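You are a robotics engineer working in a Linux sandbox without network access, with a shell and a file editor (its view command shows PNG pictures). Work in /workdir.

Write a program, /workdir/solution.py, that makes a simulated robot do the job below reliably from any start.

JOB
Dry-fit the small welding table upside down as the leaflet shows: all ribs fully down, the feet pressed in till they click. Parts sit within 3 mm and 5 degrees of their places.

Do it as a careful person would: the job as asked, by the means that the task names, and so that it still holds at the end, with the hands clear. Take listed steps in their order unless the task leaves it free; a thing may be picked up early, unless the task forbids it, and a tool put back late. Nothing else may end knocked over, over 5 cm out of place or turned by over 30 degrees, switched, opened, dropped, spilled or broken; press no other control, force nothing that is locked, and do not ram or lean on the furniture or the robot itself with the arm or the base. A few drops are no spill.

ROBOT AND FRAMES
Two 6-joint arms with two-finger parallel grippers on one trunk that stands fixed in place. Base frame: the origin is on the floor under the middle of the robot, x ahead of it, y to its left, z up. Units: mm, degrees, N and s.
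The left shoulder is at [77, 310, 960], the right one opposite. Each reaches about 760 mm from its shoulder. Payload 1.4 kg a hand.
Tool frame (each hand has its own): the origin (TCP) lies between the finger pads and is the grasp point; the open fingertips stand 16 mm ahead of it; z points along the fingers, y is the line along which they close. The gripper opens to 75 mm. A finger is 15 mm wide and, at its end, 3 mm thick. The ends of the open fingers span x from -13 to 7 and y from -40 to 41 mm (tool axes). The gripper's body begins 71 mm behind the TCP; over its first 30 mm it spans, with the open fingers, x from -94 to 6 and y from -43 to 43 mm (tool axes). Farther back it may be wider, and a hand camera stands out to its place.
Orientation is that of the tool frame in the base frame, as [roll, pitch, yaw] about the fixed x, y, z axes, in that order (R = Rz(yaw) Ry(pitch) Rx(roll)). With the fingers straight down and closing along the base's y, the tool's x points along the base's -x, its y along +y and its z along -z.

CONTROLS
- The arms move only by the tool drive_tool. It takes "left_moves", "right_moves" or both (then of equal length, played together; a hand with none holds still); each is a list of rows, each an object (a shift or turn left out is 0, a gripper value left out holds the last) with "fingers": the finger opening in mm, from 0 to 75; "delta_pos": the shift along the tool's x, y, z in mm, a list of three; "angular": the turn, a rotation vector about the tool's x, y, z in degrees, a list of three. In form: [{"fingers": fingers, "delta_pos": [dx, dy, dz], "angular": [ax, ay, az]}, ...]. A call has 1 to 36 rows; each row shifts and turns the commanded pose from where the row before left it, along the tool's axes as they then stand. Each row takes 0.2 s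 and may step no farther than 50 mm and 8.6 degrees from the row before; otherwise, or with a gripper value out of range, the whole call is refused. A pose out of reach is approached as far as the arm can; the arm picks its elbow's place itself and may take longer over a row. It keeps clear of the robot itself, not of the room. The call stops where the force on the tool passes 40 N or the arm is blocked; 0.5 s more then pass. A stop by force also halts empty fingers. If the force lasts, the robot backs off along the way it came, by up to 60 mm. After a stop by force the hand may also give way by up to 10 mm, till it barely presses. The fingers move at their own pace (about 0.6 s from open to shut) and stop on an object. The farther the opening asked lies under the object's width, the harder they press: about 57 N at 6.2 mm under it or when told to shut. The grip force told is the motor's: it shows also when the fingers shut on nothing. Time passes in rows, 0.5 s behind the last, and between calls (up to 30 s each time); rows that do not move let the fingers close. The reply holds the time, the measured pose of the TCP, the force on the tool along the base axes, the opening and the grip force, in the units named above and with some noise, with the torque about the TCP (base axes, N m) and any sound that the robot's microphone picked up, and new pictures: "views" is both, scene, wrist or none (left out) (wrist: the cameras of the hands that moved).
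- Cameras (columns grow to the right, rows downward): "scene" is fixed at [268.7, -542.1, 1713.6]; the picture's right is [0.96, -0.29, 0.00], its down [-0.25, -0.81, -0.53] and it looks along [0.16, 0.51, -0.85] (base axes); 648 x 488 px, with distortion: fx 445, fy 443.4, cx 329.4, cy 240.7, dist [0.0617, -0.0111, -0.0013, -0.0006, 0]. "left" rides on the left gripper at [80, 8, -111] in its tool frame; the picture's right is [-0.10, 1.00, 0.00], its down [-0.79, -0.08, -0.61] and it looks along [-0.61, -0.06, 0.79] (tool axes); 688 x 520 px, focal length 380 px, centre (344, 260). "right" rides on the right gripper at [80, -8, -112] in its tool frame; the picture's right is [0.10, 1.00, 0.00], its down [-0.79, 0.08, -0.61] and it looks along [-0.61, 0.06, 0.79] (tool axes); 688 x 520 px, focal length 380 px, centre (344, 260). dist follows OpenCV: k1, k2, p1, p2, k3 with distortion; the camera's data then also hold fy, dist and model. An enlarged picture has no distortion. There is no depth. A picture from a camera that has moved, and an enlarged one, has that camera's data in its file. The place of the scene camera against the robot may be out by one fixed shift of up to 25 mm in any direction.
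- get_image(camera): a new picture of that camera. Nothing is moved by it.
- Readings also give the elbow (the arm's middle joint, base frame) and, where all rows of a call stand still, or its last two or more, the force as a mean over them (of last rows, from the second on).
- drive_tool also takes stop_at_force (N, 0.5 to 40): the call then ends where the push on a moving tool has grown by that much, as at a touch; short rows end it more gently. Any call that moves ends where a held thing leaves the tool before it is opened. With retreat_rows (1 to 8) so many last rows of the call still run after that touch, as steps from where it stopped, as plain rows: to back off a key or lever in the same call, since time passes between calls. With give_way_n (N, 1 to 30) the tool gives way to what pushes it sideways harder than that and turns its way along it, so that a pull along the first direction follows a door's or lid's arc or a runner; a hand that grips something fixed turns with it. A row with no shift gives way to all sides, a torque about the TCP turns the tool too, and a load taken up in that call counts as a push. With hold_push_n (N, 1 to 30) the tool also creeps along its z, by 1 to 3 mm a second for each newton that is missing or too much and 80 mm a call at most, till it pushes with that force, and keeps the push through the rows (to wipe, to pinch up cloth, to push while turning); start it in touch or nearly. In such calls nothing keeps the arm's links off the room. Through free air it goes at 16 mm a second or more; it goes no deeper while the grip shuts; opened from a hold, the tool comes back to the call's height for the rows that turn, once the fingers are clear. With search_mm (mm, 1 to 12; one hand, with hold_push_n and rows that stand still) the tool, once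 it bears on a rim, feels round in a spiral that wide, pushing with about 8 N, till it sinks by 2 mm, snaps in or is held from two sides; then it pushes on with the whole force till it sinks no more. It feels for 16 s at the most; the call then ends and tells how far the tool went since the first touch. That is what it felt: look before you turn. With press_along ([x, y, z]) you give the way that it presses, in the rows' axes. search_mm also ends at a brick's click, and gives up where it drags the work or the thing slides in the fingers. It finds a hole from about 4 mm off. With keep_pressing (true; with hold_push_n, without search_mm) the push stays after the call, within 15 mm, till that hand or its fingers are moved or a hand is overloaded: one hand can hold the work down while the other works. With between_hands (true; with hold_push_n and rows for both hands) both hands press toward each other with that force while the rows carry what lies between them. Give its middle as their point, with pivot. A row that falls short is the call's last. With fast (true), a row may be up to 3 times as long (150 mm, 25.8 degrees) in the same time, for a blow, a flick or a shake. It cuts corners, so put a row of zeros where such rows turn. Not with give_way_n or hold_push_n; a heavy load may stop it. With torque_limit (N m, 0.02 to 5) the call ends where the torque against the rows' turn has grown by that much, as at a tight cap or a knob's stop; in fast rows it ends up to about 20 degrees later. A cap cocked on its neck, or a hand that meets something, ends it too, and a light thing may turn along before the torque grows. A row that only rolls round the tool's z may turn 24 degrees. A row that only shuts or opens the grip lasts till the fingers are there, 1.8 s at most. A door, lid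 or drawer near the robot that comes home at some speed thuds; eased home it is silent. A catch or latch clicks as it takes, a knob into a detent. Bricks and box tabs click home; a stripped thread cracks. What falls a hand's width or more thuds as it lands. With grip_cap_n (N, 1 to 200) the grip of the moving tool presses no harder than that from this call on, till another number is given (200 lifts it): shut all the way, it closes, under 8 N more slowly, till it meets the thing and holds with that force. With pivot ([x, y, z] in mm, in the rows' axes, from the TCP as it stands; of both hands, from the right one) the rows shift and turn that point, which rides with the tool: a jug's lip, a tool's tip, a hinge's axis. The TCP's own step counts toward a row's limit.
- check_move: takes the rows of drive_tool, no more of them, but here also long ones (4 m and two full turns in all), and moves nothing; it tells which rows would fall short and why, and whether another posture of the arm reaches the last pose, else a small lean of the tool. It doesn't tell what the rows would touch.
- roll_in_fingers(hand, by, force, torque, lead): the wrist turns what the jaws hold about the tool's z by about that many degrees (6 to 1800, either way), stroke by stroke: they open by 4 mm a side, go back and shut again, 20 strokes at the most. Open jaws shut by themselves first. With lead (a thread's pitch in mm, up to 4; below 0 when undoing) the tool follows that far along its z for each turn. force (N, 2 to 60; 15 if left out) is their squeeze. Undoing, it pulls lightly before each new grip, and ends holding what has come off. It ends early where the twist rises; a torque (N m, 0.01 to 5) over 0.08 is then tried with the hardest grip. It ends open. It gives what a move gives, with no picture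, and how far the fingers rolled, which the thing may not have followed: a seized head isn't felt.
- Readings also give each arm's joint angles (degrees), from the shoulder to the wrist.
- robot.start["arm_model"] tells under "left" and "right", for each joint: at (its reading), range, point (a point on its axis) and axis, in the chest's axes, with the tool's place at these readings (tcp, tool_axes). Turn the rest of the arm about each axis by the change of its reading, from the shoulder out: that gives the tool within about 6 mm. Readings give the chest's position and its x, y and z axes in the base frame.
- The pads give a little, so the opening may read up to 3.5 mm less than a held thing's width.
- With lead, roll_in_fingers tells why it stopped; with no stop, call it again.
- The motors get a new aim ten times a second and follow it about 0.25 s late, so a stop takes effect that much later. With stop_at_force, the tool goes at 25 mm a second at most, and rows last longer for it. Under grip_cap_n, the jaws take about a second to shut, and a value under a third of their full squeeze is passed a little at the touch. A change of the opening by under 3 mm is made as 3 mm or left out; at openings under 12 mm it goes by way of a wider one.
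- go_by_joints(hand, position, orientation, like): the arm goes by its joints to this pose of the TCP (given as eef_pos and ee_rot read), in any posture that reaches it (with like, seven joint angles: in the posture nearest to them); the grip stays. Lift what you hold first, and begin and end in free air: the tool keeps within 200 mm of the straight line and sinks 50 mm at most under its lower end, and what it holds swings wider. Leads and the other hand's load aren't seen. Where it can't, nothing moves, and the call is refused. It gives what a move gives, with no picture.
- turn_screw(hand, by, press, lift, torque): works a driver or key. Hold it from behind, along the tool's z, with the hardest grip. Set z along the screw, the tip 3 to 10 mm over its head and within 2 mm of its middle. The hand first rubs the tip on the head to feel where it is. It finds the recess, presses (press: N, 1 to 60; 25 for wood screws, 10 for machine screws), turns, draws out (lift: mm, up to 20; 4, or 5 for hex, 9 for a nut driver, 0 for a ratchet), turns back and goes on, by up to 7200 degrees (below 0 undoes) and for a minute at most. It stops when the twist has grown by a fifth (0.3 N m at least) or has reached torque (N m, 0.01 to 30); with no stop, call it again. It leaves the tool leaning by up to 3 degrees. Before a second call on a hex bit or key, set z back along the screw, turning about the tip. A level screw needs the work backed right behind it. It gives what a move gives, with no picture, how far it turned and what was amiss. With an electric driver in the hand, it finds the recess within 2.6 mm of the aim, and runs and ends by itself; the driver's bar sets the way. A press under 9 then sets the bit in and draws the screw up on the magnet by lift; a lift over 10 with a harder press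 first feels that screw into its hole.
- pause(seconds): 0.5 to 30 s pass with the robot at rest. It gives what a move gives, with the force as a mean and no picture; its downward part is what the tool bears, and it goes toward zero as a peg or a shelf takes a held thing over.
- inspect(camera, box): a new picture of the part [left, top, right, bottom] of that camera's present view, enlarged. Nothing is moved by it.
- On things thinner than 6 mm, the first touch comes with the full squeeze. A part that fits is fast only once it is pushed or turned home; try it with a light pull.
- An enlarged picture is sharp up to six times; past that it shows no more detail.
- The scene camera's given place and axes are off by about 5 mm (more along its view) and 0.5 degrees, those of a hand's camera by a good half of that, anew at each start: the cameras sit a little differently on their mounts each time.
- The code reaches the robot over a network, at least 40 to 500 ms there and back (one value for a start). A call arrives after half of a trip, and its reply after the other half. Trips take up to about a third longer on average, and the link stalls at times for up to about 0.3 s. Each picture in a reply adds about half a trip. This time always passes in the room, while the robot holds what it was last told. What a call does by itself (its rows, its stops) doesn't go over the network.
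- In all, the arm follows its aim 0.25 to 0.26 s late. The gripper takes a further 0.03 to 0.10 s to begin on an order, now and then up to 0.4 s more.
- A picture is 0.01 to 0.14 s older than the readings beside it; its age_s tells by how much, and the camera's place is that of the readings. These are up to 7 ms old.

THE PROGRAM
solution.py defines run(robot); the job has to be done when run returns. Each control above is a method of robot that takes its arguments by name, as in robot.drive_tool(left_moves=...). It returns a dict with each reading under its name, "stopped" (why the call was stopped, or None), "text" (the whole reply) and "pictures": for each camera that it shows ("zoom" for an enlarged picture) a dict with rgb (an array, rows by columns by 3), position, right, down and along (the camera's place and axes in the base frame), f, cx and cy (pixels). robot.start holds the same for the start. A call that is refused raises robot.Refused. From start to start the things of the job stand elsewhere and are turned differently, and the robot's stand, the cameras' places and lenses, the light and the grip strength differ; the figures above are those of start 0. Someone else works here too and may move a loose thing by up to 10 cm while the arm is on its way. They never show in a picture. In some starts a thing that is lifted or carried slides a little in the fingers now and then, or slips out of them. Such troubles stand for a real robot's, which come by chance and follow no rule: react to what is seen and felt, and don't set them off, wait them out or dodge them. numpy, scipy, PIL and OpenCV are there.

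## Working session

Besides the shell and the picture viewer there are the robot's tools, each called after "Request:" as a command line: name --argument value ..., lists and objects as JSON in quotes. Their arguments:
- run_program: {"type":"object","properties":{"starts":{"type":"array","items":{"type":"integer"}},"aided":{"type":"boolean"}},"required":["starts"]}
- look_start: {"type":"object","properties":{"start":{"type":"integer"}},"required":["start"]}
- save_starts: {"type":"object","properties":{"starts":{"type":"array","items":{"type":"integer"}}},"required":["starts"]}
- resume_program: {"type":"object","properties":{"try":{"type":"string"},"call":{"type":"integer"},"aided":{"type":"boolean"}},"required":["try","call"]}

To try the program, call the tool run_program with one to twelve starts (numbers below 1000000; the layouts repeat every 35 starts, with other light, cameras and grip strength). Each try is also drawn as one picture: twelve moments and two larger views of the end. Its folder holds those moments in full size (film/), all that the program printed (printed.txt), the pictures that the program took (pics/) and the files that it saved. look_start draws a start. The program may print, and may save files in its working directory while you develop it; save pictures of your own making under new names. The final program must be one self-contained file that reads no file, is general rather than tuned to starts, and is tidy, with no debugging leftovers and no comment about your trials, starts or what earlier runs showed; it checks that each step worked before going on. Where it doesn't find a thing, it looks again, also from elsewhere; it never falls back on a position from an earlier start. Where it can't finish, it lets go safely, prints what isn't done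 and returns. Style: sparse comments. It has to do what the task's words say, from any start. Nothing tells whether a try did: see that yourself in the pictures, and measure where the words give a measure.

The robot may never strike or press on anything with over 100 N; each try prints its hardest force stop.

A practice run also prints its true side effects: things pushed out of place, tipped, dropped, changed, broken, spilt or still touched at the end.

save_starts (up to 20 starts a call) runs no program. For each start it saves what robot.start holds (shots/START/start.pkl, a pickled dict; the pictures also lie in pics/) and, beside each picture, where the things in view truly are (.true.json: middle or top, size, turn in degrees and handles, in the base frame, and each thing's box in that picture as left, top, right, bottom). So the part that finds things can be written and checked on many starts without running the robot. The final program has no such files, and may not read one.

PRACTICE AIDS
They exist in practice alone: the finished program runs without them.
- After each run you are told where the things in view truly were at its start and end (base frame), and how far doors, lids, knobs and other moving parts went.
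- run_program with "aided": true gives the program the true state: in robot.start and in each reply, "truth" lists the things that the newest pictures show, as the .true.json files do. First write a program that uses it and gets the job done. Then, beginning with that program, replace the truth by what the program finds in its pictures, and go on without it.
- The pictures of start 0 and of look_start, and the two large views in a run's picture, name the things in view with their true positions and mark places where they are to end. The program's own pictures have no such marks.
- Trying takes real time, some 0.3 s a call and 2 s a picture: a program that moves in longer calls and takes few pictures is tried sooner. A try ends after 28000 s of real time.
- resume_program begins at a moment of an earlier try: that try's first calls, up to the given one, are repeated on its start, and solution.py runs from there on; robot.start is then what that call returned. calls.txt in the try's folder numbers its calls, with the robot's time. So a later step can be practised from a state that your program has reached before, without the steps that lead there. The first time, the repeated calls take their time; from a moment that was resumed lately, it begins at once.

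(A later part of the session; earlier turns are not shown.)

```bash
cd /workdir && cat src/fit.py src/find.py
```

```text
def twist(T):
    return np.r_[T[:3, 3], rotv(T)]


def spread(*sigmas):
    return np.diag(np.square(np.array(sigmas, float)))


class Node:
    """A pose on its parent, with the value and covariance (own axes, mm and degrees) expected of it."""

    def __init__(self, T, cov=None, parent=None):
        self.parent = parent
        self.expect(T, cov)

    def expect(self, T, cov):
        self.T, self.T0, self.cov, self.post = T.copy(), T.copy(), cov, cov

    def chain(self):
        return (self.parent.chain() if self.parent else []) + [self]

    @property
    def world(self):
        return self.parent.world @ self.T if self.parent else self.T


class Part(Node):
    def __init__(self, kind, T, cov=None, parent=None, shape=None):
        super().__init__(T, cov, parent)
        self.kind, self.shape = kind, shape or SHAPES[kind]


def gripper_hulls(gap):
    """Convex pieces of the fingers and the gripper's body, in the tool frame."""
    levels = [(16.5, -4, 3), (-6, -16, 7.5), (-58, -70, 24), (-72, -94, 26)]
    hulls = [[(x, y, z) for x in (-94, 14) for y in (-52, 52) for z in (-62, -90)]]
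    for side in (-1, 1):
        for pair in zip(levels, levels[1:]):
            hulls.append([(x, side * (gap / 2 + y), z) for z, back, thick in pair for x in (back, 7) for y in (0, thick)])
    return np.array(hulls, float)


class View:
    """A hand camera's picture; tool is the node of that hand's true pose."""

    def __init__(self, picture, tool, mount, gap):
        self.rgb, self.tool, self.mount = picture['rgb'], tool, mount
        self.f, self.centre = picture['f'], np.array([picture['cx'], picture['cy']]) - 0.5
        self.log = cv2.GaussianBlur(np.log(self.rgb.astype(np.float32) + 12), (0, 0), 0.7)
        self.size = np.array(self.rgb.shape[1::-1])
        mask = np.zeros(self.rgb.shape[:2], np.uint8)
        for hull in gripper_hulls(gap):
            cv2.fillConvexPoly(mask, cv2.convexHull(self.pixels(apply(inv(mount), hull)).astype(np.int32)), 1)
        grow = 2 * int(self.f / 65) + 1
        self.clear = cv2.dilate(mask, np.ones((grow, grow), np.uint8)) == 0

    @property
    def camera(self):
        return self.tool.world @ self.mount

    def pixels(self, P):
        return self.centre + self.f * P[..., :2] / np.maximum(P[..., 2:], 5)

    def project(self, P):
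        return self.pixels(apply(inv(self.camera), P))

    def cover(self, centres, radii):
        """Blanks out some balls."""
        P, mask = apply(inv(self.camera), centres), np.zeros(self.clear.shape, np.uint8)
        for uv, p, r in zip(self.pixels(P), P, radii):
            if p[2] > r + 10:
                cv2.circle(mask, np.clip(uv, -5000, 5000).astype(int), int((r + 2) * self.f * np.linalg.norm(p) / p[2] ** 2) + 2, 1, -1)
        self.clear &= mask == 0

    def shows(self, uv, border=3):
        inside = np.all((uv > border) & (uv < self.size - 1 - border), -1)
        ij = np.clip(uv, 0, self.size - 1).astype(int)
        return inside & self.clear[ij[..., 1], ij[..., 0]]


def hidden(P, eye, parts, shrink=0.25):
    """Which of the points P are behind a part when seen from the eye."""
    out = np.zeros(len(P), bool)
    for part in parts:
        U = inv(part.world)
        o, d = apply(U, eye), (P - eye) @ U[:3, :3].T
        d = 1 / np.where(np.abs(d) < 1e-6, 1e-6, d)
        boxes = part.shape.boxes + [[shrink], [-shrink]]
        todo = np.flatnonzero(~out)
        for B in (part.shape.hull[None], boxes):
            a, b = (B[:, 0] - o) * d[todo, None], (B[:, 1] - o) * d[todo, None]
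            near, far = np.minimum(a, b).max(-1), np.maximum(a, b).min(-1)
            todo = todo[((near < far) & (near < 1) & (far > 0)).any(1)]
        out[todo] = True
    return out


class Edges:
    """The edge pieces of some parts that a view should show, and the picture's edges beside each."""

    def __init__(self, view, parts, screens):
        self.view, self.parts = view, parts
        eye, rows = view.camera[:3, 3], []
        for k, part in enumerate(parts):
            S, W = part.shape.pieces, part.world
            ray = apply(inv(W), eye) - S[:, :3]
            a, b = (S[:, 6:9] * ray).sum(1) > 0, (S[:, 9:12] * ray).sum(1) > 0
            S = S[np.where(S[:, 12] > 0, a | b, a & b)]
            rows.append(np.c_[np.full(len(S), k), S[:, :3], apply(W, S[:, :3]), S[:, 3:6] @ W[:3, :3].T])
        R = np.vstack(rows)
        a, b = view.project(R[:, 4:7] - R[:, 7:] / 2), view.project(R[:, 4:7] + R[:, 7:] / 2)
        ahead = apply(inv(view.camera), R[:, 4:7])[:, 2] > 25
        keep = np.flatnonzero(ahead & view.shows(a) & view.shows(b) & (np.linalg.norm(b - a, axis=1) > 1.5))
        keep = keep[~hidden(R[keep, 4:7], eye, screens)]
        uv, along = view.project(R[keep, 4:7]), (b - a)[keep]
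        length = np.linalg.norm(along, axis=1)
        normal = along[:, ::-1] * [-1, 1] / length[:, None]
        i, j = cKDTree(uv).query_pairs(10, output_type='ndarray').T
        apart = np.abs(((uv[j] - uv[i]) * normal[i]).sum(1))
        beside = np.abs(((uv[j] - uv[i]) * along[i]).sum(1)) < 0.6 * length[i] ** 2
        merged = beside & (apart > 0.5) & (apart < 2.2) & (np.abs((normal[i] * normal[j]).sum(1)) > 0.9)
        alone = np.ones(len(keep), bool)
        alone[i[merged]] = alone[j[merged]] = False
        self.owner, self.local = R[keep[alone], 0].astype(int), R[keep[alone], 1:4]
        self.uv, self.along, self.normal = uv[alone], along[alone], normal[alone]
        self.weight = np.clip(length[alone] / 8, 0.25, 1)

    def search(self, reach, keep=6):
        self.peak, self.strength = np.zeros((2, len(self.uv), keep))
        if not len(self.uv):
            return
        t = np.arange(-reach - 2, reach + 3)
        at = self.uv[:, None] + self.normal[:, None] * t[:, None]
        profile = 0
        for s in np.linspace(-0.36, 0.36, 5):
            grid = (at + s * self.along[:, None]).astype(np.float32)
            profile = profile + cv2.remap(self.view.log, grid, None, cv2.INTER_LINEAR, borderMode=cv2.BORDER_REPLICATE) / 5
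        d = (profile[:, 2:] - profile[:, :-2]) / 2
        grey = d.mean(-1)
        g = np.sqrt(grey ** 2 + 2 * ((d - grey[..., None]) ** 2).mean(-1))
        a, b, c = g[:, :-2], g[:, 1:-1], g[:, 2:]
        top = np.where((b > a) & (b >= c) & self.view.shows(at[:, 2:-2], 1), b, 0)
        place = t[2:-2] + 0.5 * (a - c) / np.minimum(a - 2 * b + c, -1e-6)
        best = np.argsort(-top, 1)[:, :keep]
        top = np.take_along_axis(top, best, 1)
        self.peak = np.take_along_axis(place, best, 1)
        self.strength = top ** 2 / (top ** 2 + 0.018 ** 2) * (0.6 + 0.4 * top / (top[:, :1] + 1e-6))

    def linear(self, nodes):
        """How far each piece now lies from where it was sought, and how that changes with the nodes."""
        view, U = self.view, inv(self.view.camera)
        P, J = np.zeros((len(self.uv), 3)), np.zeros((len(self.uv), 6 * len(nodes)))
        for k, part in enumerate(self.parts):
            P[self.owner == k] = apply(U @ part.world, self.local[self.owner == k])
        n = self.normal
        grad = view.f / P[:, 2:] * np.c_[n, -(n * P[:, :2]).sum(1) / P[:, 2]]
        for i, node in enumerate(nodes):
            sign = np.array([float(node in p.chain()) for p in self.parts])[self.owner] - (node is view.tool)
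            M = U @ node.world
            J[:, 6 * i:6 * i + 6] = sign[:, None] * np.c_[grad @ M[:3, :3], np.radians(np.cross(P - M[:3, 3], grad)) @ M[:3, :3]]
        return ((view.pixels(P) - self.uv) * n).sum(1), J

    def match(self, parts=None, least=0.2):
        """The share of the pieces that lie on an edge of the picture, and their number."""
        off = self.peak - self.linear([])[0][:, None]
        good = ((np.abs(off) < 1.2) & (self.strength > least)).any(1)
        use = np.isin(self.owner, [k for k, p in enumerate(self.parts) if parts is None or p in parts])
        w = self.weight[use]
        return float(w @ good[use] / max(w.sum(), 1e-6)), float(w.sum())


def best_offset(t0, J, peak, strength, weight, reach, rng):
    """Anneals over the whitened offset z for the most edge under the pieces at t0 + J z."""
    if len(t0) > 350:
        pick = rng.choice(len(t0), 350, replace=False)
        t0, J, peak, strength, weight = t0[pick], J[pick], peak[pick], strength[pick], weight[pick]
    _, s, Vt = np.linalg.svd(np.vstack([J / np.sqrt(len(J)), 1e-4 * np.eye(J.shape[1])]), full_matrices=False)
    A = (J @ Vt.T).astype(np.float32)
    grid = np.arange(-reach - 3, reach + 3.1, 0.5)
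    base = np.arange(len(t0)) * len(grid)
    Z = rng.normal(size=(2500, len(s))) * np.minimum(1, 3 * s) * 1.2
    blur = max(s[0] / 3, 1.2)
    while True:
        table = (strength[..., None] * np.exp(-0.5 * ((grid - peak[..., None]) / blur) ** 2)).max(1)
        table = ((table - 0.5 * table.mean(1, keepdims=True)) * weight[:, None]).astype(np.float32).ravel()
        for _ in range(2):
            index = np.clip((t0 - grid[0] + Z.astype(np.float32) @ A.T) * 2 + 0.5, 0, len(grid) - 1).astype(np.int32)
            score = table[base + index].sum(1) - 0.5 * (Z ** 2).sum(1)
            elite = []
            for i in np.argsort(-score)[:300]:
                if not elite or np.linalg.norm((Z[elite] - Z[i]) * s, axis=1).min() > 0.6 * blur:
                    elite.append(i)
                    if len(elite) == 24:
                        break
            top = Z[elite]
            step = np.minimum(0.55 * blur / s, 0.6)
            Z = np.vstack([top, np.repeat(top, 36, 0) + rng.normal(size=(36 * len(top), len(s))) * step])
        if blur < 1.0:
            return top[0] @ Vt
        blur /= 1.6


def fit(views, parts, nodes, screens=None):
    """Moves the nodes till the parts' edges lie on those of the views. Returns the views' Edges."""
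    screens = parts if screens is None else screens
    cov = block_diag(*[n.cov for n in nodes])
    prior, rng = np.linalg.inv(cov), np.random.default_rng(0)

    def step(delta):
        for n, d in zip(nodes, delta.reshape(-1, 6)):
            n.T = n.T @ frame(d[:3], d[3:])

    def gather(sets):
        t, J = (np.concatenate(x) for x in zip(*[e.linear(nodes) for e in sets]))
        return (t, J, *(np.concatenate([getattr(e, k) for e in sets]) for k in ('peak', 'strength', 'weight')))

    root = np.linalg.cholesky(block_diag(*[n.post for n in nodes]))
    for scale in (1.0, 0.3):
        sets = [Edges(v, parts, screens) for v in views]
        sigma = np.concatenate([np.linalg.norm(e.linear(nodes)[1] @ root, axis=1) for e in sets]) * scale
        if len(sigma) < 4 or np.percentile(sigma, 90) < 0.8:
            break
        reach = int(np.clip(3 * np.percentile(sigma, 90), 6, 90))
        for e in sets:
            e.search(reach, 6 + reach // 10)
        t, J, peak, strength, weight = gather(sets)
        step(scale * root @ best_offset(t, scale * J @ root, peak, strength, weight, reach, rng))
    for widths in ((2.0, 1.4, 1.0), (1.0, 0.8, 0.7, 0.7)):
        sets = [Edges(v, parts, screens) for v in views]
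        for e in sets:
            e.search(6, 4)
        for width in widths:
            t, J, peak, strength, weight = gather(sets)
            off = peak - t[:, None]
            like = strength * np.exp(-0.5 * (off / width) ** 2)
            pick = like.argmax(1)[:, None]
            off, like = np.take_along_axis(off, pick, 1)[:, 0], np.take_along_axis(like, pick, 1)[:, 0]
            w = weight * like / (like + 0.15) / 0.8 ** 2
            H = J.T @ (J * w[:, None]) + prior
            step(np.linalg.solve(H, J.T @ (w * off) - prior @ np.concatenate([twist(inv(n.T0) @ n.T) for n in nodes])))
    post = np.linalg.inv(H)
    for i, n in enumerate(nodes):
        n.post = post[6 * i:6 * i + 6, 6 * i:6 * i + 6]
    return sets


class Grid:
    """A level raster: rows along x, columns along y."""

    def __init__(self, low, high, step):
        self.low, self.step = np.array(low, float), step
        self.xy = np.dstack(np.meshgrid(*[np.arange(a, b, step) for a, b in zip(low, high)], indexing='ij'))
        self.size = self.xy.shape[:2]

    def index(self, xy):
        return (np.asarray(xy)[..., :2] - self.low) / self.step

    def at(self, values, xy):
        i = np.clip(np.round(self.index(xy)).astype(int), 0, np.array(self.size) - 1)
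        return values[i[..., 0], i[..., 1]]

    def rectify(self, view, z):
        """The view's log colours on the level z, and how well it sees each cell."""
        P = apply(inv(view.camera), np.dstack([self.xy, np.full(self.size, z)])).astype(np.float32)
        uv = view.pixels(P).astype(np.float32)
        distance = np.linalg.norm(P, axis=-1)
        seen = cv2.erode((view.shows(uv) & (P[..., 2] > 40)).astype(np.uint8), np.ones((5, 5), np.uint8))
        slope = (view.camera[2, 3] - z) / distance
        weight = seen * (slope > 0.3) * slope * np.minimum(300 / distance, 1) ** 2
        return cv2.remap(view.log, uv, None, cv2.INTER_LINEAR), weight.astype(np.float32)

    def colours(self, views, z):
        """The median of the views' log colours, and where there is one."""
        stack = [self.rectify(v, z) for v in views]
        count = sum(w > 0.05 for _, w in stack)
        ranked = np.sort([np.where(w[..., None] > 0.05, c, 99) for c, w in stack], 0)
        return np.take_along_axis(ranked, (np.maximum(count - 1, 0) // 2)[None, ..., None], 0)[0], count > 0

    def stamp(self, points, values):
        """The spectrum of a template that has these values at these offsets."""
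        out = np.zeros(self.size, np.complex64)
        i = np.round(points[:, :2] / self.step).astype(int) % self.size
        np.add.at(out, (i[:, 0], i[:, 1]), values)
        return np.conj(fft2(out))

    def best(self, field, templates, yaws):
        """For each cell, the best score of the templates and its yaw."""
        spectrum, score, turn = fft2(field), np.full(self.size, -9.0), np.zeros(self.size)
        for yaw in yaws:
            s = ifft2(spectrum * self.stamp(*templates(yaw))).real
            turn, score = np.where(s > score, yaw, turn), np.maximum(s, score)
        return score, turn

    def peaks(self, score, turn, z, apart, count):
        size = 2 * int(apart / self.step) + 1
        i, j = np.nonzero(score >= cv2.dilate(score, np.ones((size, size), np.uint8)))
        order = np.argsort(-score[i, j])[:count]
        return [(score[a, b], frame((*self.xy[a, b], z), (0, 0, turn[a, b]))) for a, b in zip(i[order], j[order])]


class Mosaic(Grid):
    """The bench from above, as most views agree on it."""

    def __init__(self, views):
        super().__init__((100, -768), (1000, 768), 4.0)
        colours, self.seen = self.colours(views, BENCH + 3)
        self.light = np.minimum(colours[..., 1], 6)
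        middle = self.seen & (np.abs(self.xy - (450, 0)) < (200, 500)).all(-1)
        warmth = colours[..., 0] - colours[..., 2]
        steel, wood = np.percentile(warmth[middle], (10, 75))
        self.grey = np.clip((wood - warmth) / (wood - steel), 0, 1)
        self.usual = np.median(self.light[middle])

    def rectangles(self, field, half, yaws, count):
        P = Grid(-np.array(half) - 22, np.array(half) + 23, self.step).xy.reshape(-1, 2)
        inside = np.all(np.abs(P) < half, 1)
        values = np.where(inside, 1 / inside.sum(), -0.7 / (~inside).sum())
        found = self.best(field * self.seen, lambda yaw: (P @ rotm((0, 0, yaw))[:2, :2].T, values), yaws)
        return [T for _, T in self.peaks(*found, BENCH, 40, count)]

    def plates(self):
        """The plate is an even, grey rectangle on the brown bench."""
        rough = cv2.blur(np.abs(cv2.Laplacian(self.light, cv2.CV_32F)), (5, 5))
        field = self.grey - np.minimum(rough * 2, 0.5) - np.clip(self.light - self.usual - 0.8, 0, 1) - 0.3
        return [shifted(T, (0, 0, 6)) for T in self.rectangles(field, (150, 100), range(0, 180, 3), 4)]

    def leaflet(self):
        """The leaflet is white, and leans back from a straight front edge."""
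        white = np.clip(self.light - self.usual - 0.5, 0, 0.4)
        front = np.roll(white, -4, 0) - 2 * np.roll(white, 3, 0)
        T = self.rectangles(front, (5, 210), range(-45, 46, 2), 1)[0]
        return T @ frame(w=(0, -62, 0))

    def bench(self):
        """How far inside the bench's outline each cell lies, and which cells show bare bench."""
        bare = cv2.morphologyEx((self.seen & (self.grey < 0.4)).astype(np.uint8), cv2.MORPH_OPEN, np.ones((5, 5), np.uint8))
        outlines = cv2.findContours(bare, cv2.RETR_EXTERNAL, cv2.CHAIN_APPROX_SIMPLE)[0]
        largest = max(map(cv2.contourArea, outlines))
        hull = cv2.convexHull(np.vstack([c for c in outlines if cv2.contourArea(c) > 0.2 * largest]))
        top = cv2.fillConvexPoly(np.zeros_like(bare), hull, 1)
        inside, outside = (cv2.distanceTransform(m, cv2.DIST_L2, 5) for m in (top, 1 - top))
        return (inside - outside) * self.step, bare > 0


def edge_field(grid, views, z):
    """The views' edges on the level z, with doubled angles; what truly lies on that level adds up."""
    total, weights = 0, 0
    for view in views:
        colours, weight = grid.rectify(view, z)
        g = cv2.Sobel(colours, cv2.CV_32F, 0, 1) + 1j * cv2.Sobel(colours, cv2.CV_32F, 1, 0)
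        g = (g ** 2).mean(-1) + 2 * ((g - g.mean(-1, keepdims=True)) ** 2).mean(-1)
        size = np.abs(g)
        total, weights = total + weight * g / (0.6 * cv2.dilate(size, np.ones((3, 3))) + 0.4 * size + 0.05), weights + weight
    return total / (weights + 0.25)


def guesses(grid, views, kind, rest, yaws, count):
    """Likely poses of a part that stands as in the pose rest, by the outline of its top."""
    S = SHAPES[kind].pieces
    P, along = apply(rest, S[:, :3]), S[:, 3:6] @ rest[:3, :3].T
    z = P[:, 2].max()
    top = (P[:, 2] > z - 0.5) & (np.abs(along[:, 2]) < 0.1)
    P, along = np.vstack([P[top] + k * along[top] for k in (-1 / 3, 0, 1 / 3)]), np.tile(along[top], (3, 1))
    values = -np.exp(2j * np.arctan2(along[:, 1], along[:, 0])) / len(P)
    found = grid.best(edge_field(grid, views, z), lambda yaw: (P @ rotm((0, 0, yaw)).T, values * np.exp(2j * np.radians(yaw))), yaws)
    return [(score, T @ rest) for score, T in grid.peaks(*found, 0, 14, count)]
```

```bash
cd /workdir && cat src/space.py src/scene.py src/tail.py
```

```text
@lru_cache
def gripper_balls(gap):
    """Balls (x, y, z, radius) that fill the fingers, the gripper's body and the camera, in the tool frame."""
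    balls = []
    for z in (14.5, 11, 6.5, 1, -6, -15, -26, -38, -52):
        back = np.interp(-z, (-16, 6, 31, 44, 52), (-5, -17, -42, -70, -94))
        r = np.interp(-z, (-16, 16, 58), (3, 7, 24)) / 2
        balls += [(x, side * (gap / 2 + r), z, r) for x in np.linspace(back + r, 8 - r, 3 + (z < 0) + (z < -30)) for side in (-1, 1)]
    balls += [(x, y, -80, 20) for x in (-75, -44, -12) for y in (-28, 0, 28)]
    balls += [(x, 0, -110, 13) for x in (0, 20, 40, 60)]
    return np.array(balls + [(-44, 0, -120, 34), (-44, 0, -166, 36), (88, 0, -111, 22)])


def hull_balls(shape):
    """Small balls along the edges of a shape's bounding box."""
    low, high = shape.hull + [[2.5], [-2.5]]
    P = np.stack(np.meshgrid(*[np.linspace(a, b, 1 + int(np.ceil((b - a) / 11))) for a, b in zip(low, high)]), -1).reshape(-1, 3)
    P = P[(np.isclose(P, low) | np.isclose(P, high)).sum(1) >= 2]
    return np.c_[P, np.full(len(P), 2.5)]


def arm_balls(arm, q, T, gap, held=None):
    """Centres and radii for the arm at the readings q, its tool being at T; held is (shape, pose in the hand)."""
    balls = gripper_balls(round(gap))
    if held:
        extra = hull_balls(held[0])
        balls = np.vstack([balls, np.c_[apply(held[1], extra[:, :3]), extra[:, 3]]])
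    J = apply(arm.ends(arm.theta)[0], arm.joints(q))
    upper, fore = np.linspace(0, 1, 4)[:-1, None], np.linspace(0, 1, 6)[:, None]
    links = [J[..., :1, :] * (1 - upper) + J[..., 1:2, :] * upper, J[..., 1:2, :] * (1 - fore) + J[..., 2:3, :] * fore,
             J[..., 3:, :] - 66 * arm.wrist(q)[..., None, :3, 0]]
    return np.concatenate([apply(T, balls[:, :3]), *links], -2), np.r_[balls[:, 3], [55] * 4, [44] * 6]


class Space:
    """What an arm has to keep clear of: the bench, parts as boxes, and the other arm as balls."""
    FAR = 40.0

    def __init__(self, parts, balls=None):
        self.boxes = [(inv(p.world @ frame(box.mean(0))), np.ptp(box, axis=0) / 2)
                      for p in parts for box in ([p.shape.hull] if p.kind in KINDS else p.shape.boxes)]
        self.balls = balls

    def clearance(self, P, r, floor=BENCH):
        """The least distance of each pose's balls, up to FAR."""
        P = P.astype(np.float32)
        least = np.minimum((P[..., 2] - r).min(-1) - floor, self.FAR)
        low, high = (P - r[:, None]).min(-2), (P + r[:, None]).max(-2)
        for U, half in self.boxes:
            centre, reach = inv(U)[:3, 3], np.abs(U[:3, :3]).T @ half + self.FAR
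            near = np.flatnonzero(((low < centre + reach) & (high > centre - reach)).all(-1))
            if len(near):
                d = np.abs(apply(U.astype(np.float32), P[near])) - half
                d = np.sqrt((np.maximum(d, 0) ** 2).sum(-1)) + np.minimum(d.max(-1), 0)
                least[near] = np.minimum(least[near], (d - r).min(-1))
        if self.balls is not None:
            C, radii = self.balls
            for i in np.flatnonzero(((low < C.max(0) + 100) & (high > C.min(0) - 100)).all(-1)):
                least[i] = min(least[i], (cdist(P[i], C) - r[:, None] - radii).min() - 6)
        return least

    def around(self, arm, q, T, gap, held=None, floor=BENCH):
        """An arm's clearance at each of its postures, that of its hand from the robot's stand included."""
        P, r = arm_balls(arm, q, T, gap, held)
        return np.minimum(self.clearance(P, r, floor), Space([Part('stand', np.eye(4))]).clearance(P[:, :-10], r[:-10], 0))


def route(arm, space, goal, gap, held):
    """A way from the arm's present joints to the goal's, as small steps with their clearance; it keeps high if it can."""
    def clearance(q):
        return space.around(arm, q, arm.pose(q, arm.USUAL), gap, held)

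    def too_low(q):
        P, r = arm_balls(arm, q, arm.pose(q, arm.USUAL), gap, held)
        return np.clip(BENCH + 135 - (P[..., 2] - r).min(-1), 0, 30)

    def steps(a, b):
        return np.linspace(a, b, 2 + int(np.linalg.norm((b - a) * arm.LEVER) / 12))

    def passable(q, clear):
        """Near its ends a way may be as narrow as they are."""
        return clear > np.minimum((at_ends - 1.5 + 0.1 * cdist(q * arm.LEVER, ends * arm.LEVER)).min(1), 7)

    ends = np.array([arm.q, goal])
    at_ends = clearance(ends)
    if at_ends[1] < 0 or arm.room(goal) < 0.5:
        return None
    poses, rng = [], np.random.default_rng(0)
    for T in arm.pose(ends, arm.USUAL):
        home = np.r_[arm.base[:2] - T[:2, 3], 0] / np.linalg.norm(arm.base[:2] - T[:2, 3])
        poses += [shifted(T, home * back + (0, 0, up)) for up in (30, 70, 120, 180) for back in (0, 40, 100, 180)]
        poses += [T @ frame((0, 0, -back)) for back in (40, 100)]
    for _ in range(40):
        az = rng.uniform(ends[:, 0].min() - 25, ends[:, 0].max() + 25)
        at = arm.base + rotm((0, 0, az)) @ (rng.uniform(200, 420), 0, rng.uniform(-30, 110))
        poses.append(down(at, az + rng.uniform(-70, 70), rng.uniform(0, 45)))
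    vias = arm.aim(np.array(poses))
    vias = vias[arm.room(vias) > 3]
    nodes = np.vstack([ends, vias[passable(vias, clearance(vias))]])
    cost = cdist(nodes * arm.LEVER, nodes * arm.LEVER) + 40
    known = {}
    for _ in range(400):
        total, before = dijkstra(cost, indices=0, return_predecessors=True)
        if total[1] > 1e6:
            break
        way = [1]
        while way[0]:
            way.insert(0, before[way[0]])
        legs = list(zip(way, way[1:]))
        if all(leg in known for leg in legs):
            return np.vstack([steps(nodes[a], nodes[b]) for a, b in legs]), np.concatenate([known[leg] for leg in legs])
        for a, b in set(legs) - set(known):
            q = steps(nodes[a], nodes[b])
            c = known[a, b] = clearance(q)
            known[b, a] = c[::-1]
            extra = (np.maximum(30 - c, 0) ** 2).sum() / 5 + too_low(q).sum() if passable(q, c).all() else 1e7
            cost[a, b] = cost[b, a] = cost[a, b] + extra
    return None


def yaw_of(T):
    return np.degrees(np.arctan2(T[1, 0], T[0, 0]))


def agreement(sets, parts=None, least=0.2):
    share, count = np.array([e.match(parts, least) for e in sets]).T
    return share @ count / max(count.sum(), 1e-6), count.sum()


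def surprise(node):
    d = twist(inv(node.T0) @ node.T)
    return d @ np.linalg.solve(node.cov, d)


def overlap(a, b):
    """How deep two parts' bounding boxes lie in each other."""
    def depth(p, q):
        P = apply(inv(q.world) @ p.world, np.vstack([hull_balls(p.shape)[:, :3], p.shape.hull.mean(0)]))
        return np.minimum(P - q.shape.hull[0], q.shape.hull[1] - P).min(1).max() + 2.5
    return max(depth(a, b), depth(b, a))


class Scene:
    def __init__(self):
        self.plate = None
        self.fitted, self.loose, self.fixed = [], [], []

    def parts(self, without=()):
        return [p for p in [self.plate] + self.fitted + self.loose + self.fixed if p not in without]

    def calibrate(self, views):
        """Finds the plate, and from its pictures each arm's errors. The plate fixes the frame from here on."""
        arms = list(dict.fromkeys(v.arm for v in views))
        for T in Mosaic(views).plates():
            plate, before = Part('plate', T), [(a.theta, a.P, a.learnt_at) for a in arms]
            if all(self.learn_from([v for v in views if v.arm is arm], plate) >= 2 for arm in arms):
                self.plate = plate
                return True
            for arm, state in zip(arms, before):
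                arm.theta, arm.P, arm.learnt_at = state
        return False

    def learn_from(self, views, plate):
        parts = [plate] + self.fitted

        def shown(view):
            view.arm.expect(view.tool, *view.tool.reading)
            return Edges(view, [plate], parts).weight.sum()

        used = []
        for view in 2 * sorted(views, key=shown, reverse=True):
            if view not in used and shown(view) >= 25:
                share, count = agreement(fit([view], parts, [view.tool]))
                if (share > 0.7 and count > 25 if used else share > 0.8 and count > 80) and surprise(view.tool) < 30:
                    view.arm.learn(view.tool)
                    used.append(view)
        for view in views:
            shown(view)
        return len(used)

    def find_plate(self, views):
        """Finds the plate anew, with what is on it; it may have been moved."""
        plate, before = self.plate, self.plate.T
        yaws = yaw_of(before) + np.arange(-45, 46, 1.5)
        found = guesses(Grid(before[:2, 3] - 320, before[:2, 3] + 320, 2.0), views, 'plate', frame((0, 0, before[2, 3])), yaws, 4)
        rated = []
        for T in [before] + [T for _, T in found]:
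            plate.expect(T, spread(3, 3, 0.01, 0.002, 0.002, 1.5))
            rated.append((self.confirm(plate, views, self.fitted), plate.T))
        share, T = max(rated, key=lambda r: r[0])
        note('find plate', np.array([r[0] for r in rated]) * 10, twist(inv(before) @ T))
        plate.T = T if share > 0.6 else before
        return share > 0.6

    def confirm(self, part, views, others, most=4):
        """Fits a part to the views that show it best; gives the share of its edges that they bear out."""
        seen = [Edges(v, [part], others + [part]).weight.sum() for v in views]
        best = [views[i] for i in np.argsort(seen)[::-1][:most] if seen[i] > 3]
        return agreement(fit(best, [part], [part], others + [part]))[0] if best else 0.0

    def furnish(self, views):
        mosaic = Mosaic(views)
        self.mosaic, (self.inside, self.bare) = mosaic, mosaic.bench()
        leaflet = Part('leaflet', mosaic.leaflet(), spread(12, 25, 12, 1.5, 2, 2))
        self.confirm(leaflet, views, [])
        self.fixed = [leaflet]

    def gather(self, views, kind, grid, rests):
        """Looks for the missing parts of a kind; tells whether all are now known."""
        way, solid = KINDS[kind], [p for p in self.parts() if 'rack' not in p.kind]
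        missing = way.count - sum(p.kind == kind for p in solid)
        found, rated = [], []
        for rest, yaws in rests if missing else ():
            for score, T in guesses(grid, views, kind, rest, yaws, 2 * missing + 6):
                part = Part(kind, T, way.doubt(T, 2))
                if score > way.least and all(overlap(part, p) < 3 for p in solid) and all(overlap(part, p) < 3 or s < score for s, p in found):
                    found.append((score, part))
        for score, part in found:
            share = self.confirm(part, views, solid + [p for _, p in found[:missing] if p is not part])
            if share > 0.55:
                rated.append((score * min(share, 0.72) ** 2, part))
        for _, part in sorted(rated, key=lambda r: -r[0]):
            if missing and all(overlap(part, p) < 3 for p in self.loose):
                self.loose.append(part)
                missing -= 1
        note('gather', kind, missing, np.array(sorted((r[0] * 100 for r in rated), reverse=True)))
        return not missing

    def add_racks(self):
        for kind in ('long', 'cross'):
            ribs = np.array([p.T for p in self.loose if p.kind == kind])
            if not len(ribs) or any(p.kind == kind + ' rack' for p in self.fixed):
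                continue
            yaw = np.median([yaw_of(T) for T in ribs])
            self.fixed.append(Part(kind + ' rack', frame((*ribs[:, :2, 3].mean(0), BENCH), (0, 0, yaw))))


import re, pickle, os, sys, time, traceback, types, json
np.set_printoptions(precision=2, suppress=True, linewidth=250)
cv2.setNumThreads(1)
CONF = json.load(open('/workdir/conf.json'))
_S = dict(calls=0, pic=0, time=0.0, log=None, events=[])


def _draw(v):
    im = cv2.convertScaleAbs(np.ascontiguousarray(v.rgb[..., ::-1]), alpha=1.4)
    cv2.drawContours(im, cv2.findContours((~v.clear).astype(np.uint8), cv2.RETR_LIST, cv2.CHAIN_APPROX_SIMPLE)[0], -1, (255, 128, 0), 1)
    for e in v.drawn:
        for uv, a, g in zip(*e):
            cv2.line(im, tuple(np.round((uv - a * .2) * 16).astype(int)), tuple(np.round((uv + a * .2) * 16).astype(int)), (0, 255, 0) if g else (0, 0, 255), 1, cv2.LINE_AA, 4)
    return im


_view = View.__init__


def _init(v, *a):
    _view(v, *a); v.drawn, v.number = [], _S['pic']


View.__init__ = _init


def note(*a):
    if _S['log'] is None:
        _S['log'] = open('log.txt', 'w'); os.makedirs('ov', exist_ok=True)
    out = []
    for x in a:
        if isinstance(x, list) and x and isinstance(x[0], Edges):
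            for e in x:
                if len(e.uv):
                    t = e.linear([])[0]
                    e.view.drawn.append((e.uv + e.normal * t[:, None], e.along, ((np.abs(e.peak - t[:, None]) < 1.2) & (e.strength > .2)).any(1)))
                cv2.imwrite('ov/%03d.jpg' % e.view.number, _draw(e.view)); out.append('#%d' % e.view.number)
        elif isinstance(x, (float, np.floating)): out.append('%.2f' % x)
        elif isinstance(x, np.ndarray): out.append('[' + ' '.join('%.1f' % y for y in x.ravel()) + ']')
        elif isinstance(x, tuple): out.append(' '.join('%.2f' % y for y in x))
        else: out.append(str(x))
    _S['log'].write('%d %.0f ' % (_S['calls'], _S['time']) + ' '.join(out) + '\n'); _S['log'].flush()


class _Robot:
    def __init__(s, robot): s.r, s.start, s.Refused = robot, robot.start, robot.Refused

    def __getattr__(s, name):
        def call(**k):
            _S['calls'] += 1
            try: r = getattr(s.r, name)(**k)
            except s.Refused as e:
                note('REFUSED', name, str(e)[:200]); raise
            _S['time'] = r.get('time', _S['time']); _S['pic'] += len(r.get('pictures') or ())
            extra = [l for l in r['text'].split('\n') if not re.match(r'(left|right)_(eef|ee_|ft_|wrist|finger|joint|elbow|mean)|chest|time|(left|right) joints allow|stops so far|$', l)]
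            if r.get('stopped') or (name not in ('get_image', 'inspect') and extra): note('REPLY', name, r.get('stopped'), '|'.join(extra)[:500])
            return r
        return call


class _P(pickle.Pickler):
    def persistent_id(s, o):
        if isinstance(o, _Robot): return 'robot'
        if isinstance(o, np.ndarray) and o.shape == (520, 688, 3): return 'x'
        if isinstance(o, type) and globals().get(o.__name__) is o and o.__module__ == __name__: return 'c' + o.__name__
        if isinstance(o, Shape):
            for k, v in SHAPES.items():
                if v is o: return 's' + k


def checkpoint(job):
    os.makedirs('ck', exist_ok=True)
    with open('ck/%d.pkl' % _S['calls'], 'wb') as f: _P(f).dump((job, _S['calls'], _S['pic']))


def restore(path, robot=None):
    class U(pickle.Unpickler):
        def persistent_load(s, k): return robot if k == 'robot' else None if k == 'x' else globals()[k[1:]] if k[0] == 'c' else SHAPES[k[1:]]
    return U(open(path, 'rb')).load()


_run = run
_picture = Arm.picture


def _logged(a):
    p = _picture(a)
    _S['events'].append(dict(pic=_S['pic'], hand=a.hand, q=a.q, effort=a.effort, slack=a.slack, gap=a.gap, theta=a.theta, held=a.held and (a.held.kind, a.held.T)))
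    pickle.dump(_S['events'], open('events.pkl', 'wb'))
    return p


Arm.picture = _logged


def run(robot):
    robot = _Robot(robot); t0 = time.process_time()
    try:
        if CONF.get('resume'):
            job, _S['calls'], _S['pic'] = restore(CONF['resume'], robot)
            exec(CONF.get('exec', ''), globals(), locals())
            job.assemble()
        else:
            _run(robot)
    except Exception:
        note('CRASH', traceback.format_exc()); print(traceback.format_exc()[-60:])
    note('END cpu', time.process_time() - t0)
```

```bash
cd /workdir && cat src/plan.py; cat S L build.sh ed.py dbg.py; ls runs | tail -12
```

```text
APPROACH = 45.0


def tips_down(lean, depth):
    """The tool's pose with the fingers' ends at the origin and their lowest corner that deep."""
    T = down((0, 0, 0), 0, lean)
    return shifted(T, (-apply(T, (1, 0, 12))[0], 0, -depth - apply(T, [(-5, 0, 16), (8, 0, 16)])[:, 2].min()))


def leaning(sigma):
    """The covariance of a rib that may lean about its lower edge."""
    v = sigma * np.array([0, -np.radians(44), 0, 1, 0, 0])
    return np.outer(v, v)


class Kind:
    """How the parts of one kind are found, gripped and placed. A part's origin is in the middle of its top."""

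    def __init__(self, name, places, weight, opening, lift, depth, short, tilt, least, racked=0):
        self.name, self.places, self.count, self.shape = name, places, len(places), SHAPES[name]
        self.weight, self.opening, self.lift, self.depth, self.hover, self.least = weight, opening, lift, depth, depth + 9, least
        self.short, self.tilt = np.r_[short, 0], np.r_[tilt, 0]
        self.rib, self.width, self.height = bool(racked), 2 * self.shape.hull[1, 1], -self.shape.hull[0, 2]
        self.relay = 40 if self.rib else 14
        self.turns = spin(2, np.arange(0, 360, 180 if self.rib else 90))
        self.standing = frame((0, 0, BENCH + self.height))
        self.rests = [(self.standing, np.arange(0, 180, 1.5) if self.rib else range(0, 90, 10))]
        if self.rib:
            self.rests.insert(0, (frame((0, 0, BENCH + racked)), np.arange(-60, 60, 1.5)))
        offsets = {'long': (0, -14, 14, -52, 52), 'cross': (0, -14, 14, -28, 28)}.get(name, (0,))
        leans = {'leg': (-10, 5, 20, 30, 40, 50, 60, 75), 'foot': (-15, 0, 12, 24, 35, 45)}.get(name, (-15, 0, 10, 20, 30, 40))
        self.grasps = np.array([self.grasp(u, lean) for u in offsets for lean in leans])
        self.awkward = np.array([(u / 22) ** 2 + ((lean - 8) / 22) ** 2 for u in offsets for lean in leans])

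    def grasp(self, along, lean):
        if self.name == 'foot':
            return tips_down(lean, 8.5)
        T = down((0, 0, 0), 0, lean)
        return shifted(T, (along, 0, -13 if self.rib else -16) - apply(T, (0, 0, 5)))

    def doubt(self, T, shift):
        """The covariance, in its own axes, of a part at rest whose place is that unsure."""
        R = block_diag(T[:3, :3], T[:3, :3])
        cov = R.T @ spread(shift, shift, 1.5, 0.6, 0.6, shift * (0.5 if self.rib else 2.5)) @ R
        return cov + (spread(4 * shift, 0, 0, 0, 0, 0) + leaning(2.5)) * self.rib


CORNERS = [(a * 117.1, b * 67.1) for a in (-1, 1) for b in (-1, 1)]
KINDS = {k.name: k for k in (
    Kind('long', [frame((0, y, 44)) for y in LONG_Y], 1.65, 22, 36, 5.4, (0, 3), (-6, 0), 0.35, 57),
    Kind('cross', [frame((x, 0, 44), (0, 0, 90)) for x in CROSS_X], 1.05, 22, 36, 44, (0, 0), (0, 0), 0.45, 52),
    Kind('leg', [frame((*c, 120)) for c in CORNERS], 0.7, 50, 20, 44, (1.5, 1.5), (-3, 3), 0.17),
    Kind('foot', [frame((*c, 132)) for c in CORNERS], 0.15, 50, 20, 12, (1.3, 1.3), (-3, 3), 0.3))}
STEPS = [('long', (0, 1, 2, 3)), ('cross', (2, 3)), ('cross', (0, 1, 4, 5)), ('leg', (0, 1, 2, 3)), ('foot', (0, 1, 2, 3))]


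def stages(T, lift):
    return np.array([T, T @ frame((0, 0, -APPROACH)), shifted(T, (0, 0, lift))])


def reach_cost(arm, S):
    q = arm.aim(S)
    room = arm.room(q).min(0)
    return q, np.where(room > 3, 60 / np.maximum(room, 3) ** 1.3, np.inf)


def usable(arms, way, poses, space, lift, grasps=None):
    """The cost of each arm's grasps on a part at each of these poses, and the part's best turn for it."""
    S = stages(poses[:, None, None] @ way.turns[:, None] @ (way.grasps if grasps is None else grasps), lift)
    costs = []
    for arm in arms:
        q, cost = reach_cost(arm, S)
        for i in np.array_split(np.argwhere(np.isfinite(cost)), 1 + cost.size // 1500):
            i = tuple(i.T)
            clear = np.min([space.around(arm, q[k][i], S[k][i], way.opening) for k in range(3)], 0)
            cost[i] += np.where(clear > 2.5, 25 / np.maximum(clear, 2.5) ** 1.5, np.inf)
        costs.append(cost + (way.awkward if grasps is None else 0))
    costs = np.stack(costs, 1)
    return costs.min(2), costs.argmin(2)


class Hop:
    """One arm takes a part, turned into the pose source, with one grasp to the pose target."""

    def __init__(self, cost, arm, part, source, grasp, target, final):
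        self.cost, self.arm, self.part, self.source, self.grasp, self.target, self.final = cost, arm, part, source, grasp, target, final


def stations(scene, way):
    """Places on the bare bench where a part can stand clear of everything."""
    xy = Grid((210, -420), (640, 460), 40 if way.rib else 32).xy.reshape(-1, 2)
    poses = np.array([frame((*p, 0), (0, 0, yaw)) for p in xy for yaw in range(0, 360 // len(way.turns), 30)]) @ way.standing
    P = apply(poses, hull_balls(way.shape)[::3, :3])
    free = Space(scene.parts()).clearance(P, np.full(P.shape[1], 2.5), 0) > 22
    return poses[free & (scene.mosaic.at(scene.inside, P) > 22).all(1) & scene.mosaic.at(scene.bare, P).all(1)]


def next_hop(scene, arms, parts, goal):
    """The first hop of the cheapest way for one of these parts to its goal, if need be over stations on the bench."""
    way = KINDS[parts[0].kind]
    space = Space(scene.parts())
    ahead, turn = (x[0] for x in usable(arms, way, goal[None], space, way.hover))
    targets, final = goal @ way.turns[turn], np.ones(ahead.shape, bool)
    picks = [usable(arms, way, p.T[None], Space(scene.parts([p])), way.lift) for p in parts]
    begin = np.array([cost[0] for cost, _ in picks])
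    if (begin + ahead).min() > begin.min() + ahead.min() + way.relay:
        poses = stations(scene, way)
        there, turn = usable(arms, way, poses, space, way.lift)
        for _ in range(2 if len(poses) else 0):
            through = there + (there + ahead).min((1, 2))[:, None, None] + way.relay
            best = through.argmin(0)
            better = through.min(0) < ahead
            via = poses[best] @ way.turns[np.take_along_axis(turn, best[None], 0)[0]]
            ahead, targets, final = np.minimum(through.min(0), ahead), np.where(better[..., None, None], via, targets), final & ~better
    total = begin + ahead
    p, a, g = np.unravel_index(total.argmin(), total.shape)
    if np.isfinite(total[p, a, g]):
        return Hop(total[p, a, g], arms[a], parts[p], parts[p].T @ way.turns[picks[p][1][0, a, g]], way.grasps[g], targets[a, g], final[a, g])


def hop_aside(scene, arms, part):
    """The easiest hop that takes a part to some station."""
    way = KINDS[part.kind]
    poses = stations(scene, way)
    begin, first = usable(arms, way, part.T[None], Space(scene.parts([part])), way.lift)
    there, turn = usable(arms, way, poses, Space(scene.parts()), way.lift)
    s, a, g = np.unravel_index((begin + there).argmin(), there.shape)
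    if np.isfinite((begin + there).min()):
        return Hop(0, arms[a], part, part.T @ way.turns[first[0, a, g]], way.grasps[g], poses[s] @ way.turns[turn[s, a, g]], False)


def station_for(scene, arm):
    """Where an arm can best set down what it holds."""
    way = KINDS[arm.held.kind]
    poses = stations(scene, way)
    cost, turn = (x.ravel() for x in usable([arm], way, poses, Space(scene.parts()), way.lift, inv(arm.held.T)[None]))
    if np.isfinite(cost.min()):
        return poses[cost.argmin()] @ way.turns[turn[cost.argmin()]]


def work_cost(scene, arms, poses):
    """How hard the whole job is to reach with the plate at each of these poses."""
    total, built = 0, [Part('plate', np.eye(4))]
    for name, slots in STEPS:
        way = KINDS[name]
        picks = [usable(arms, way, p.T[None], Space([]), way.lift)[0][0] for p in scene.loose if p.kind == name]
        if not picks:
            continue
        begin = np.median([np.minimum(c, 500) - min(c.min(), 500) for c in picks], 0)
        begin = np.minimum(begin, way.relay) + way.awkward
        for i in slots:
            S = stages(way.places[i] @ way.turns[:, None] @ way.grasps, way.hover)
            balls = gripper_balls(way.opening)
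            clear = Space(built).clearance(apply(S.reshape(-1, 4, 4), balls[:, :3]), balls[:, 3], -6).reshape(S.shape[:3]).min(0)
            turn, grasp = np.nonzero(clear > 3)
            T = poses[:, None] @ S[:, None, turn, grasp]
            total = total + np.minimum(np.min([reach_cost(arm, T)[1] + b[grasp] for arm, b in zip(arms, begin)], (0, 2)), 300)
        built += [Part(name, way.places[i]) for i in slots]
    return total


def between(A, B, shares):
    w = rotv(inv(A) @ B)
    return np.array([shifted(A @ frame(w=w * k), (B[:3, 3] - A[:3, 3]) * k) for k in shares])


def web_grasps():
    """Grips on the plate with a fingertip in each of two holes, and the opening at which the tips enter."""
    webs = [((x, 0), yaw, 47) for x in (-66, 0, 66) for yaw in (0, 180)]
    webs += [((x, y), yaw, 63) for x in (-33, 33) for y in (-25, 25) for yaw in (90, 270)]
    return [(frame((*xy, 0), (0, 0, yaw)) @ tips_down(lean, 5), gap) for xy, yaw, gap in webs for lean in (5, 15, 25, 33)]


def in_the_way(scene, target):
    """The things that the plate would come near on its way to a pose."""
    balls = hull_balls(SHAPES['plate'])
    P = apply(between(scene.plate.T, target, np.linspace(0, 1, 7)), balls[:, :3])
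    near = [Space([p]).clearance(P, balls[:, 3], 0) for p in scene.loose + scene.fixed]
    return [p for p, c in zip(scene.loose + scene.fixed, near) if c.min() < min(c[0] - 1, 12)]


def plan_slide(scene, arms):
    """Where to slide the plate so that all its places are in reach: (arm, grasp, opening, target), or None."""
    here = scene.plate.T
    moves = np.array([(x, y, a) for x in range(0, -201, -20) for y in range(-90, 91, 30) for a in range(-45, 46, 15)])
    poses = np.array([shifted(here @ frame(w=(0, 0, a)), (x, y, 0)) for x, y, a in moves])
    on_bench = scene.mosaic.at(scene.inside, apply(poses, [(*p, 0) for p in rect(300, 200)])).min(1) > -25
    keep = on_bench & (poses[:, 0, 3] > 290) | ~moves.any(1)
    moves, poses = moves[keep], poses[keep]
    cost = work_cost(scene, arms, poses) + moves.any(1) * 25 + np.hypot(*moves.T[:2]) / 5 + np.abs(moves[:, 2]) / 2
    best, plan = cost[~moves.any(1)][0], None
    grasps, gaps = zip(*web_grasps())
    for i in np.argsort(cost):
        if cost[i] >= best:
            break
        blocking = in_the_way(scene, poses[i])
        if any(p.kind not in ('leg', 'foot') for p in blocking):
            continue
        S = stages(between(here, poses[i], np.linspace(0, 1, 4))[:, None] @ np.array(grasps), 20).reshape(12, -1, 4, 4)
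        space = Space(scene.parts(blocking + [scene.plate]))
        for arm in arms:
            q, effort = reach_cost(arm, S)
            for g in np.argsort(effort)[:4]:
                total = cost[i] + 20 * len(blocking) + 3 * effort[g]
                if total < best and space.around(arm, q[:, g], S[:, g], gaps[g], floor=0).min() > 8:
                    best, plan = total, (arm, grasps[g], gaps[g], poses[i])
    note('slide', cost[~moves.any(1)][0], cost.min(), best)
    return plan
#!/bin/bash
# S run : one line a start
for d in /workdir/runs/$(printf %03d $1)_start*; do f=$d/log.txt
echo "${d##*start}: fitted $(grep -c 'check .* True' $f)+$(grep -c 'heard: snap' $f) hops $(grep -c HOP $f) $(grep -E 'TROUBLE|CRASH' $f | sed -E 's/^([0-9]+) [0-9]+ (TROUBLE )?/\1:/; s/Trouble//; s/Traceback.*//' | cut -c1-50 | tr '\n' ' ') $(grep END $f)"; done
#!/bin/bash
# L run start [pattern] [tail]
grep -E "${3:-HOP|landed|pushed|upright|seen|check|lowered|poised|press |REPLY|CRASH|Trouble|END}" /workdir/runs/$(printf %03d $1)_start$2/log.txt | cut -c1-${W:-110} | tail -${4:-40}
#!/bin/bash
# ./build.sh dev | final
cd /workdir/src; F="kin.py shapes.py fit.py model.py find.py space.py scene.py plan.py arm.py job.py"
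if [ "$1" = final ]; then cat $F | grep -vE '^\s*(note|checkpoint)\(' > ../solution.py
else (echo "import os; os.environ['OPENBLAS_NUM_THREADS']='1'"; cat $F tail.py) > ../solution.py; fi
cd ..; python -m py_compile solution.py && wc -l solution.py
def sub(f,*pairs):
    f='/workdir/src/'+f; s=open(f).read()
    for a,b in zip(pairs[::2],pairs[1::2]):
        assert s.count(a)==1,(f,a,s.count(a))
        s=s.replace(a,b)
    open(f,'w').write(s)
def cut(f,a,b,new):
    f='/workdir/src/'+f; s=open(f).read(); i=s.index(a); j=s.index(b,i) if b else len(s)
    open(f,'w').write(s[:i]+new+s[j:])
from dev import *
import json
_t=open('/workdir/src/tail.py').read(); exec(_t[_t.index('def restore'):_t.index('_run = run')])
def rdir(n,s): return f'/workdir/runs/{n:03d}_start{s}'
def ck(n,s,call):
    c=max(int(os.path.basename(f)[:-4]) for f in glob.glob(rdir(n,s)+'/ck/*.pkl') if int(os.path.basename(f)[:-4])<=call)
    return restore(rdir(n,s)+f'/ck/{c}.pkl')[0]
def shot(n,s,k):
    fs=sorted((f for f in glob.glob(rdir(n,s)+'/pics/*.png') if not os.path.basename(f).startswith('000')),key=lambda f:int(os.path.basename(f).split('_')[0]))
    f=fs[k-1]; j=json.load(open(f[:-3]+'json')); j['rgb']=cv2.imread(f)[...,::-1].copy(); j['hand']=f[:-4].split('_')[-1]; return j
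def view_of(job,n,s,k):
    p=shot(n,s,k); arm=job.arms[p['hand']=='right']; st=start(s%35); m0=inv(read_pose(st,arm.hand))@campose(st['pictures'][arm.hand])
    q=arm.solve(campose(p)@inv(m0)); return arm.view((p,(q,arm.gravity(q),np.zeros(6)),10))
023_start25
023_start3
024_start25
025_start25
026_start0
026_start1
026_start2
026_start3
026_start4
026_start5
026_start6
026_start7
```

```bash
cd /workdir && ./build.sh dev && ./S 26 && ls runs/026_start0 runs/026_start0/film && W=200 ./L 26 0 . 30
```

```text
1911 solution.py
0: fitted 14+0 hops 19 57:('no free way') 4 83:('no free way') 5 573:Lost(<<run_path>.Part object at 0x7f6245b4ded0 573:CRASH   573 1573 END cpu 54.41
1: fitted 14+4 hops 18  620 1612 END cpu 55.12
2: fitted 15+4 hops 19 572:('it does not click') 3  751 1976 END cpu 64.41
3: fitted 15+4 hops 23 557:('a part is not where it was') 4 647:('no free way') 4 673:('no free way') 5 712:('no free way') 4  845 2091 END cpu 72.30
4: fitted 6+0 hops 6 225:('a part or its place is out of reach') 2 273:('a part or its place is out of reach') 2 321:('a part or its place is out of reach') 2 369:('a part or its place is out of reach') 2 417:('a part or its place is out of reach') 2 417:CRASH   417 930 END cpu 67.46
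5: fitted 14+0 hops 20 542:('a part or its place is out of reach') 2 590:('a part or its place is out of reach') 2 638:('a part or its place is out of reach') 2 686:('a part or its place is out of reach') 2 734:('a part or its place is out of reach') 2 734:CRASH   734 2172 END cpu 74.86
6: fitted 0+0 hops 0 50:('a part or its place is out of reach') 2 98:('a part or its place is out of reach') 2 146:('a part or its place is out of reach') 2 194:('a part or its place is out of reach') 2 242:('a part or its place is out of reach') 2 242:CRASH   242 521 END cpu 63.64
7: fitted 14+4 hops 18  566 1476 END cpu 49.90
runs/026_start0:
calls.txt
ck
events.pkl
film
film.png
log.txt
ov
pics
printed.txt
solution.py

runs/026_start0/film:
00_0s.png
01_43s.png
02_110s.png
03_168s.png
04_244s.png
05_349s.png
06_555s.png
07_768s.png
08_954s.png
09_1118s.png
10_1390s.png
11_1573s.png
    _run(robot)
    ~~~~^^^^^^^
  File "solution.py", line 1802, in run
    Job(robot).assemble()
    ~~~~~~~~~~~~~~~~~~~^^
  File "solution.py", line 1791, in assemble
    self.advance(*self.open_places()[0])
    ~~~~~~~~~~~~^^^^^^^^^^^^^^^^^^^^^^^^
  File "solution.py", line 1763, in advance
    self.insert(hop.arm, turned)
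    ~~~~~~~~~~~^^^^^^^^^^^^^^^^^
  File "solution.py", line 1665, in insert
    self.go(arm, seat.tool(way.hover + 20), settle=True)
    ~~~~~~~^^^^^^^^^^^^^^^^^^^^^^^^^^^^^^^^^^^^^^^^^^^^^
  File "solution.py", line 1404, in go
    if not self.reach(arm, T, fingers, settle):
           ~~~~~~~~~~^^^^^^^^^^^^^^^^^^^^^^^^^
  File "solution.py", line 1392, in reach
    if way and not arm.travel(*way, fingers, settle):
                   ~~~~~~~~~~^^^^^^^^^^^^^^^^^^^^^^^
  File "solution.py", line 1238, in travel
    return self.glide(np.array([np.interp(at, rows, q) for q in qs.T]).T, fingers=fingers, settle=settle)
           ~~~~~~~~~~^^^^^^^^^^^^^^^^^^^^^^^^^^^^^^^^^^^^^^^^^^^^^^^^^^^^^^^^^^^^^^^^^^^^^^^^^^^^^^^^^^^^
  File "solution.py", line 1212, in glide
    return self.play(qs, extra, fingers, nudge, settle)
           ~~~~~~~~~^^^^^^^^^^^^^^^^^^^^^^^^^^^^^^^^^^^
  File "solution.py", line 1200, in play
    raise Lost(part)
<run_path>.Lost: <<run_path>.Part object at 0x7f6245b4ded0>
573 1573 END cpu 54.41
```

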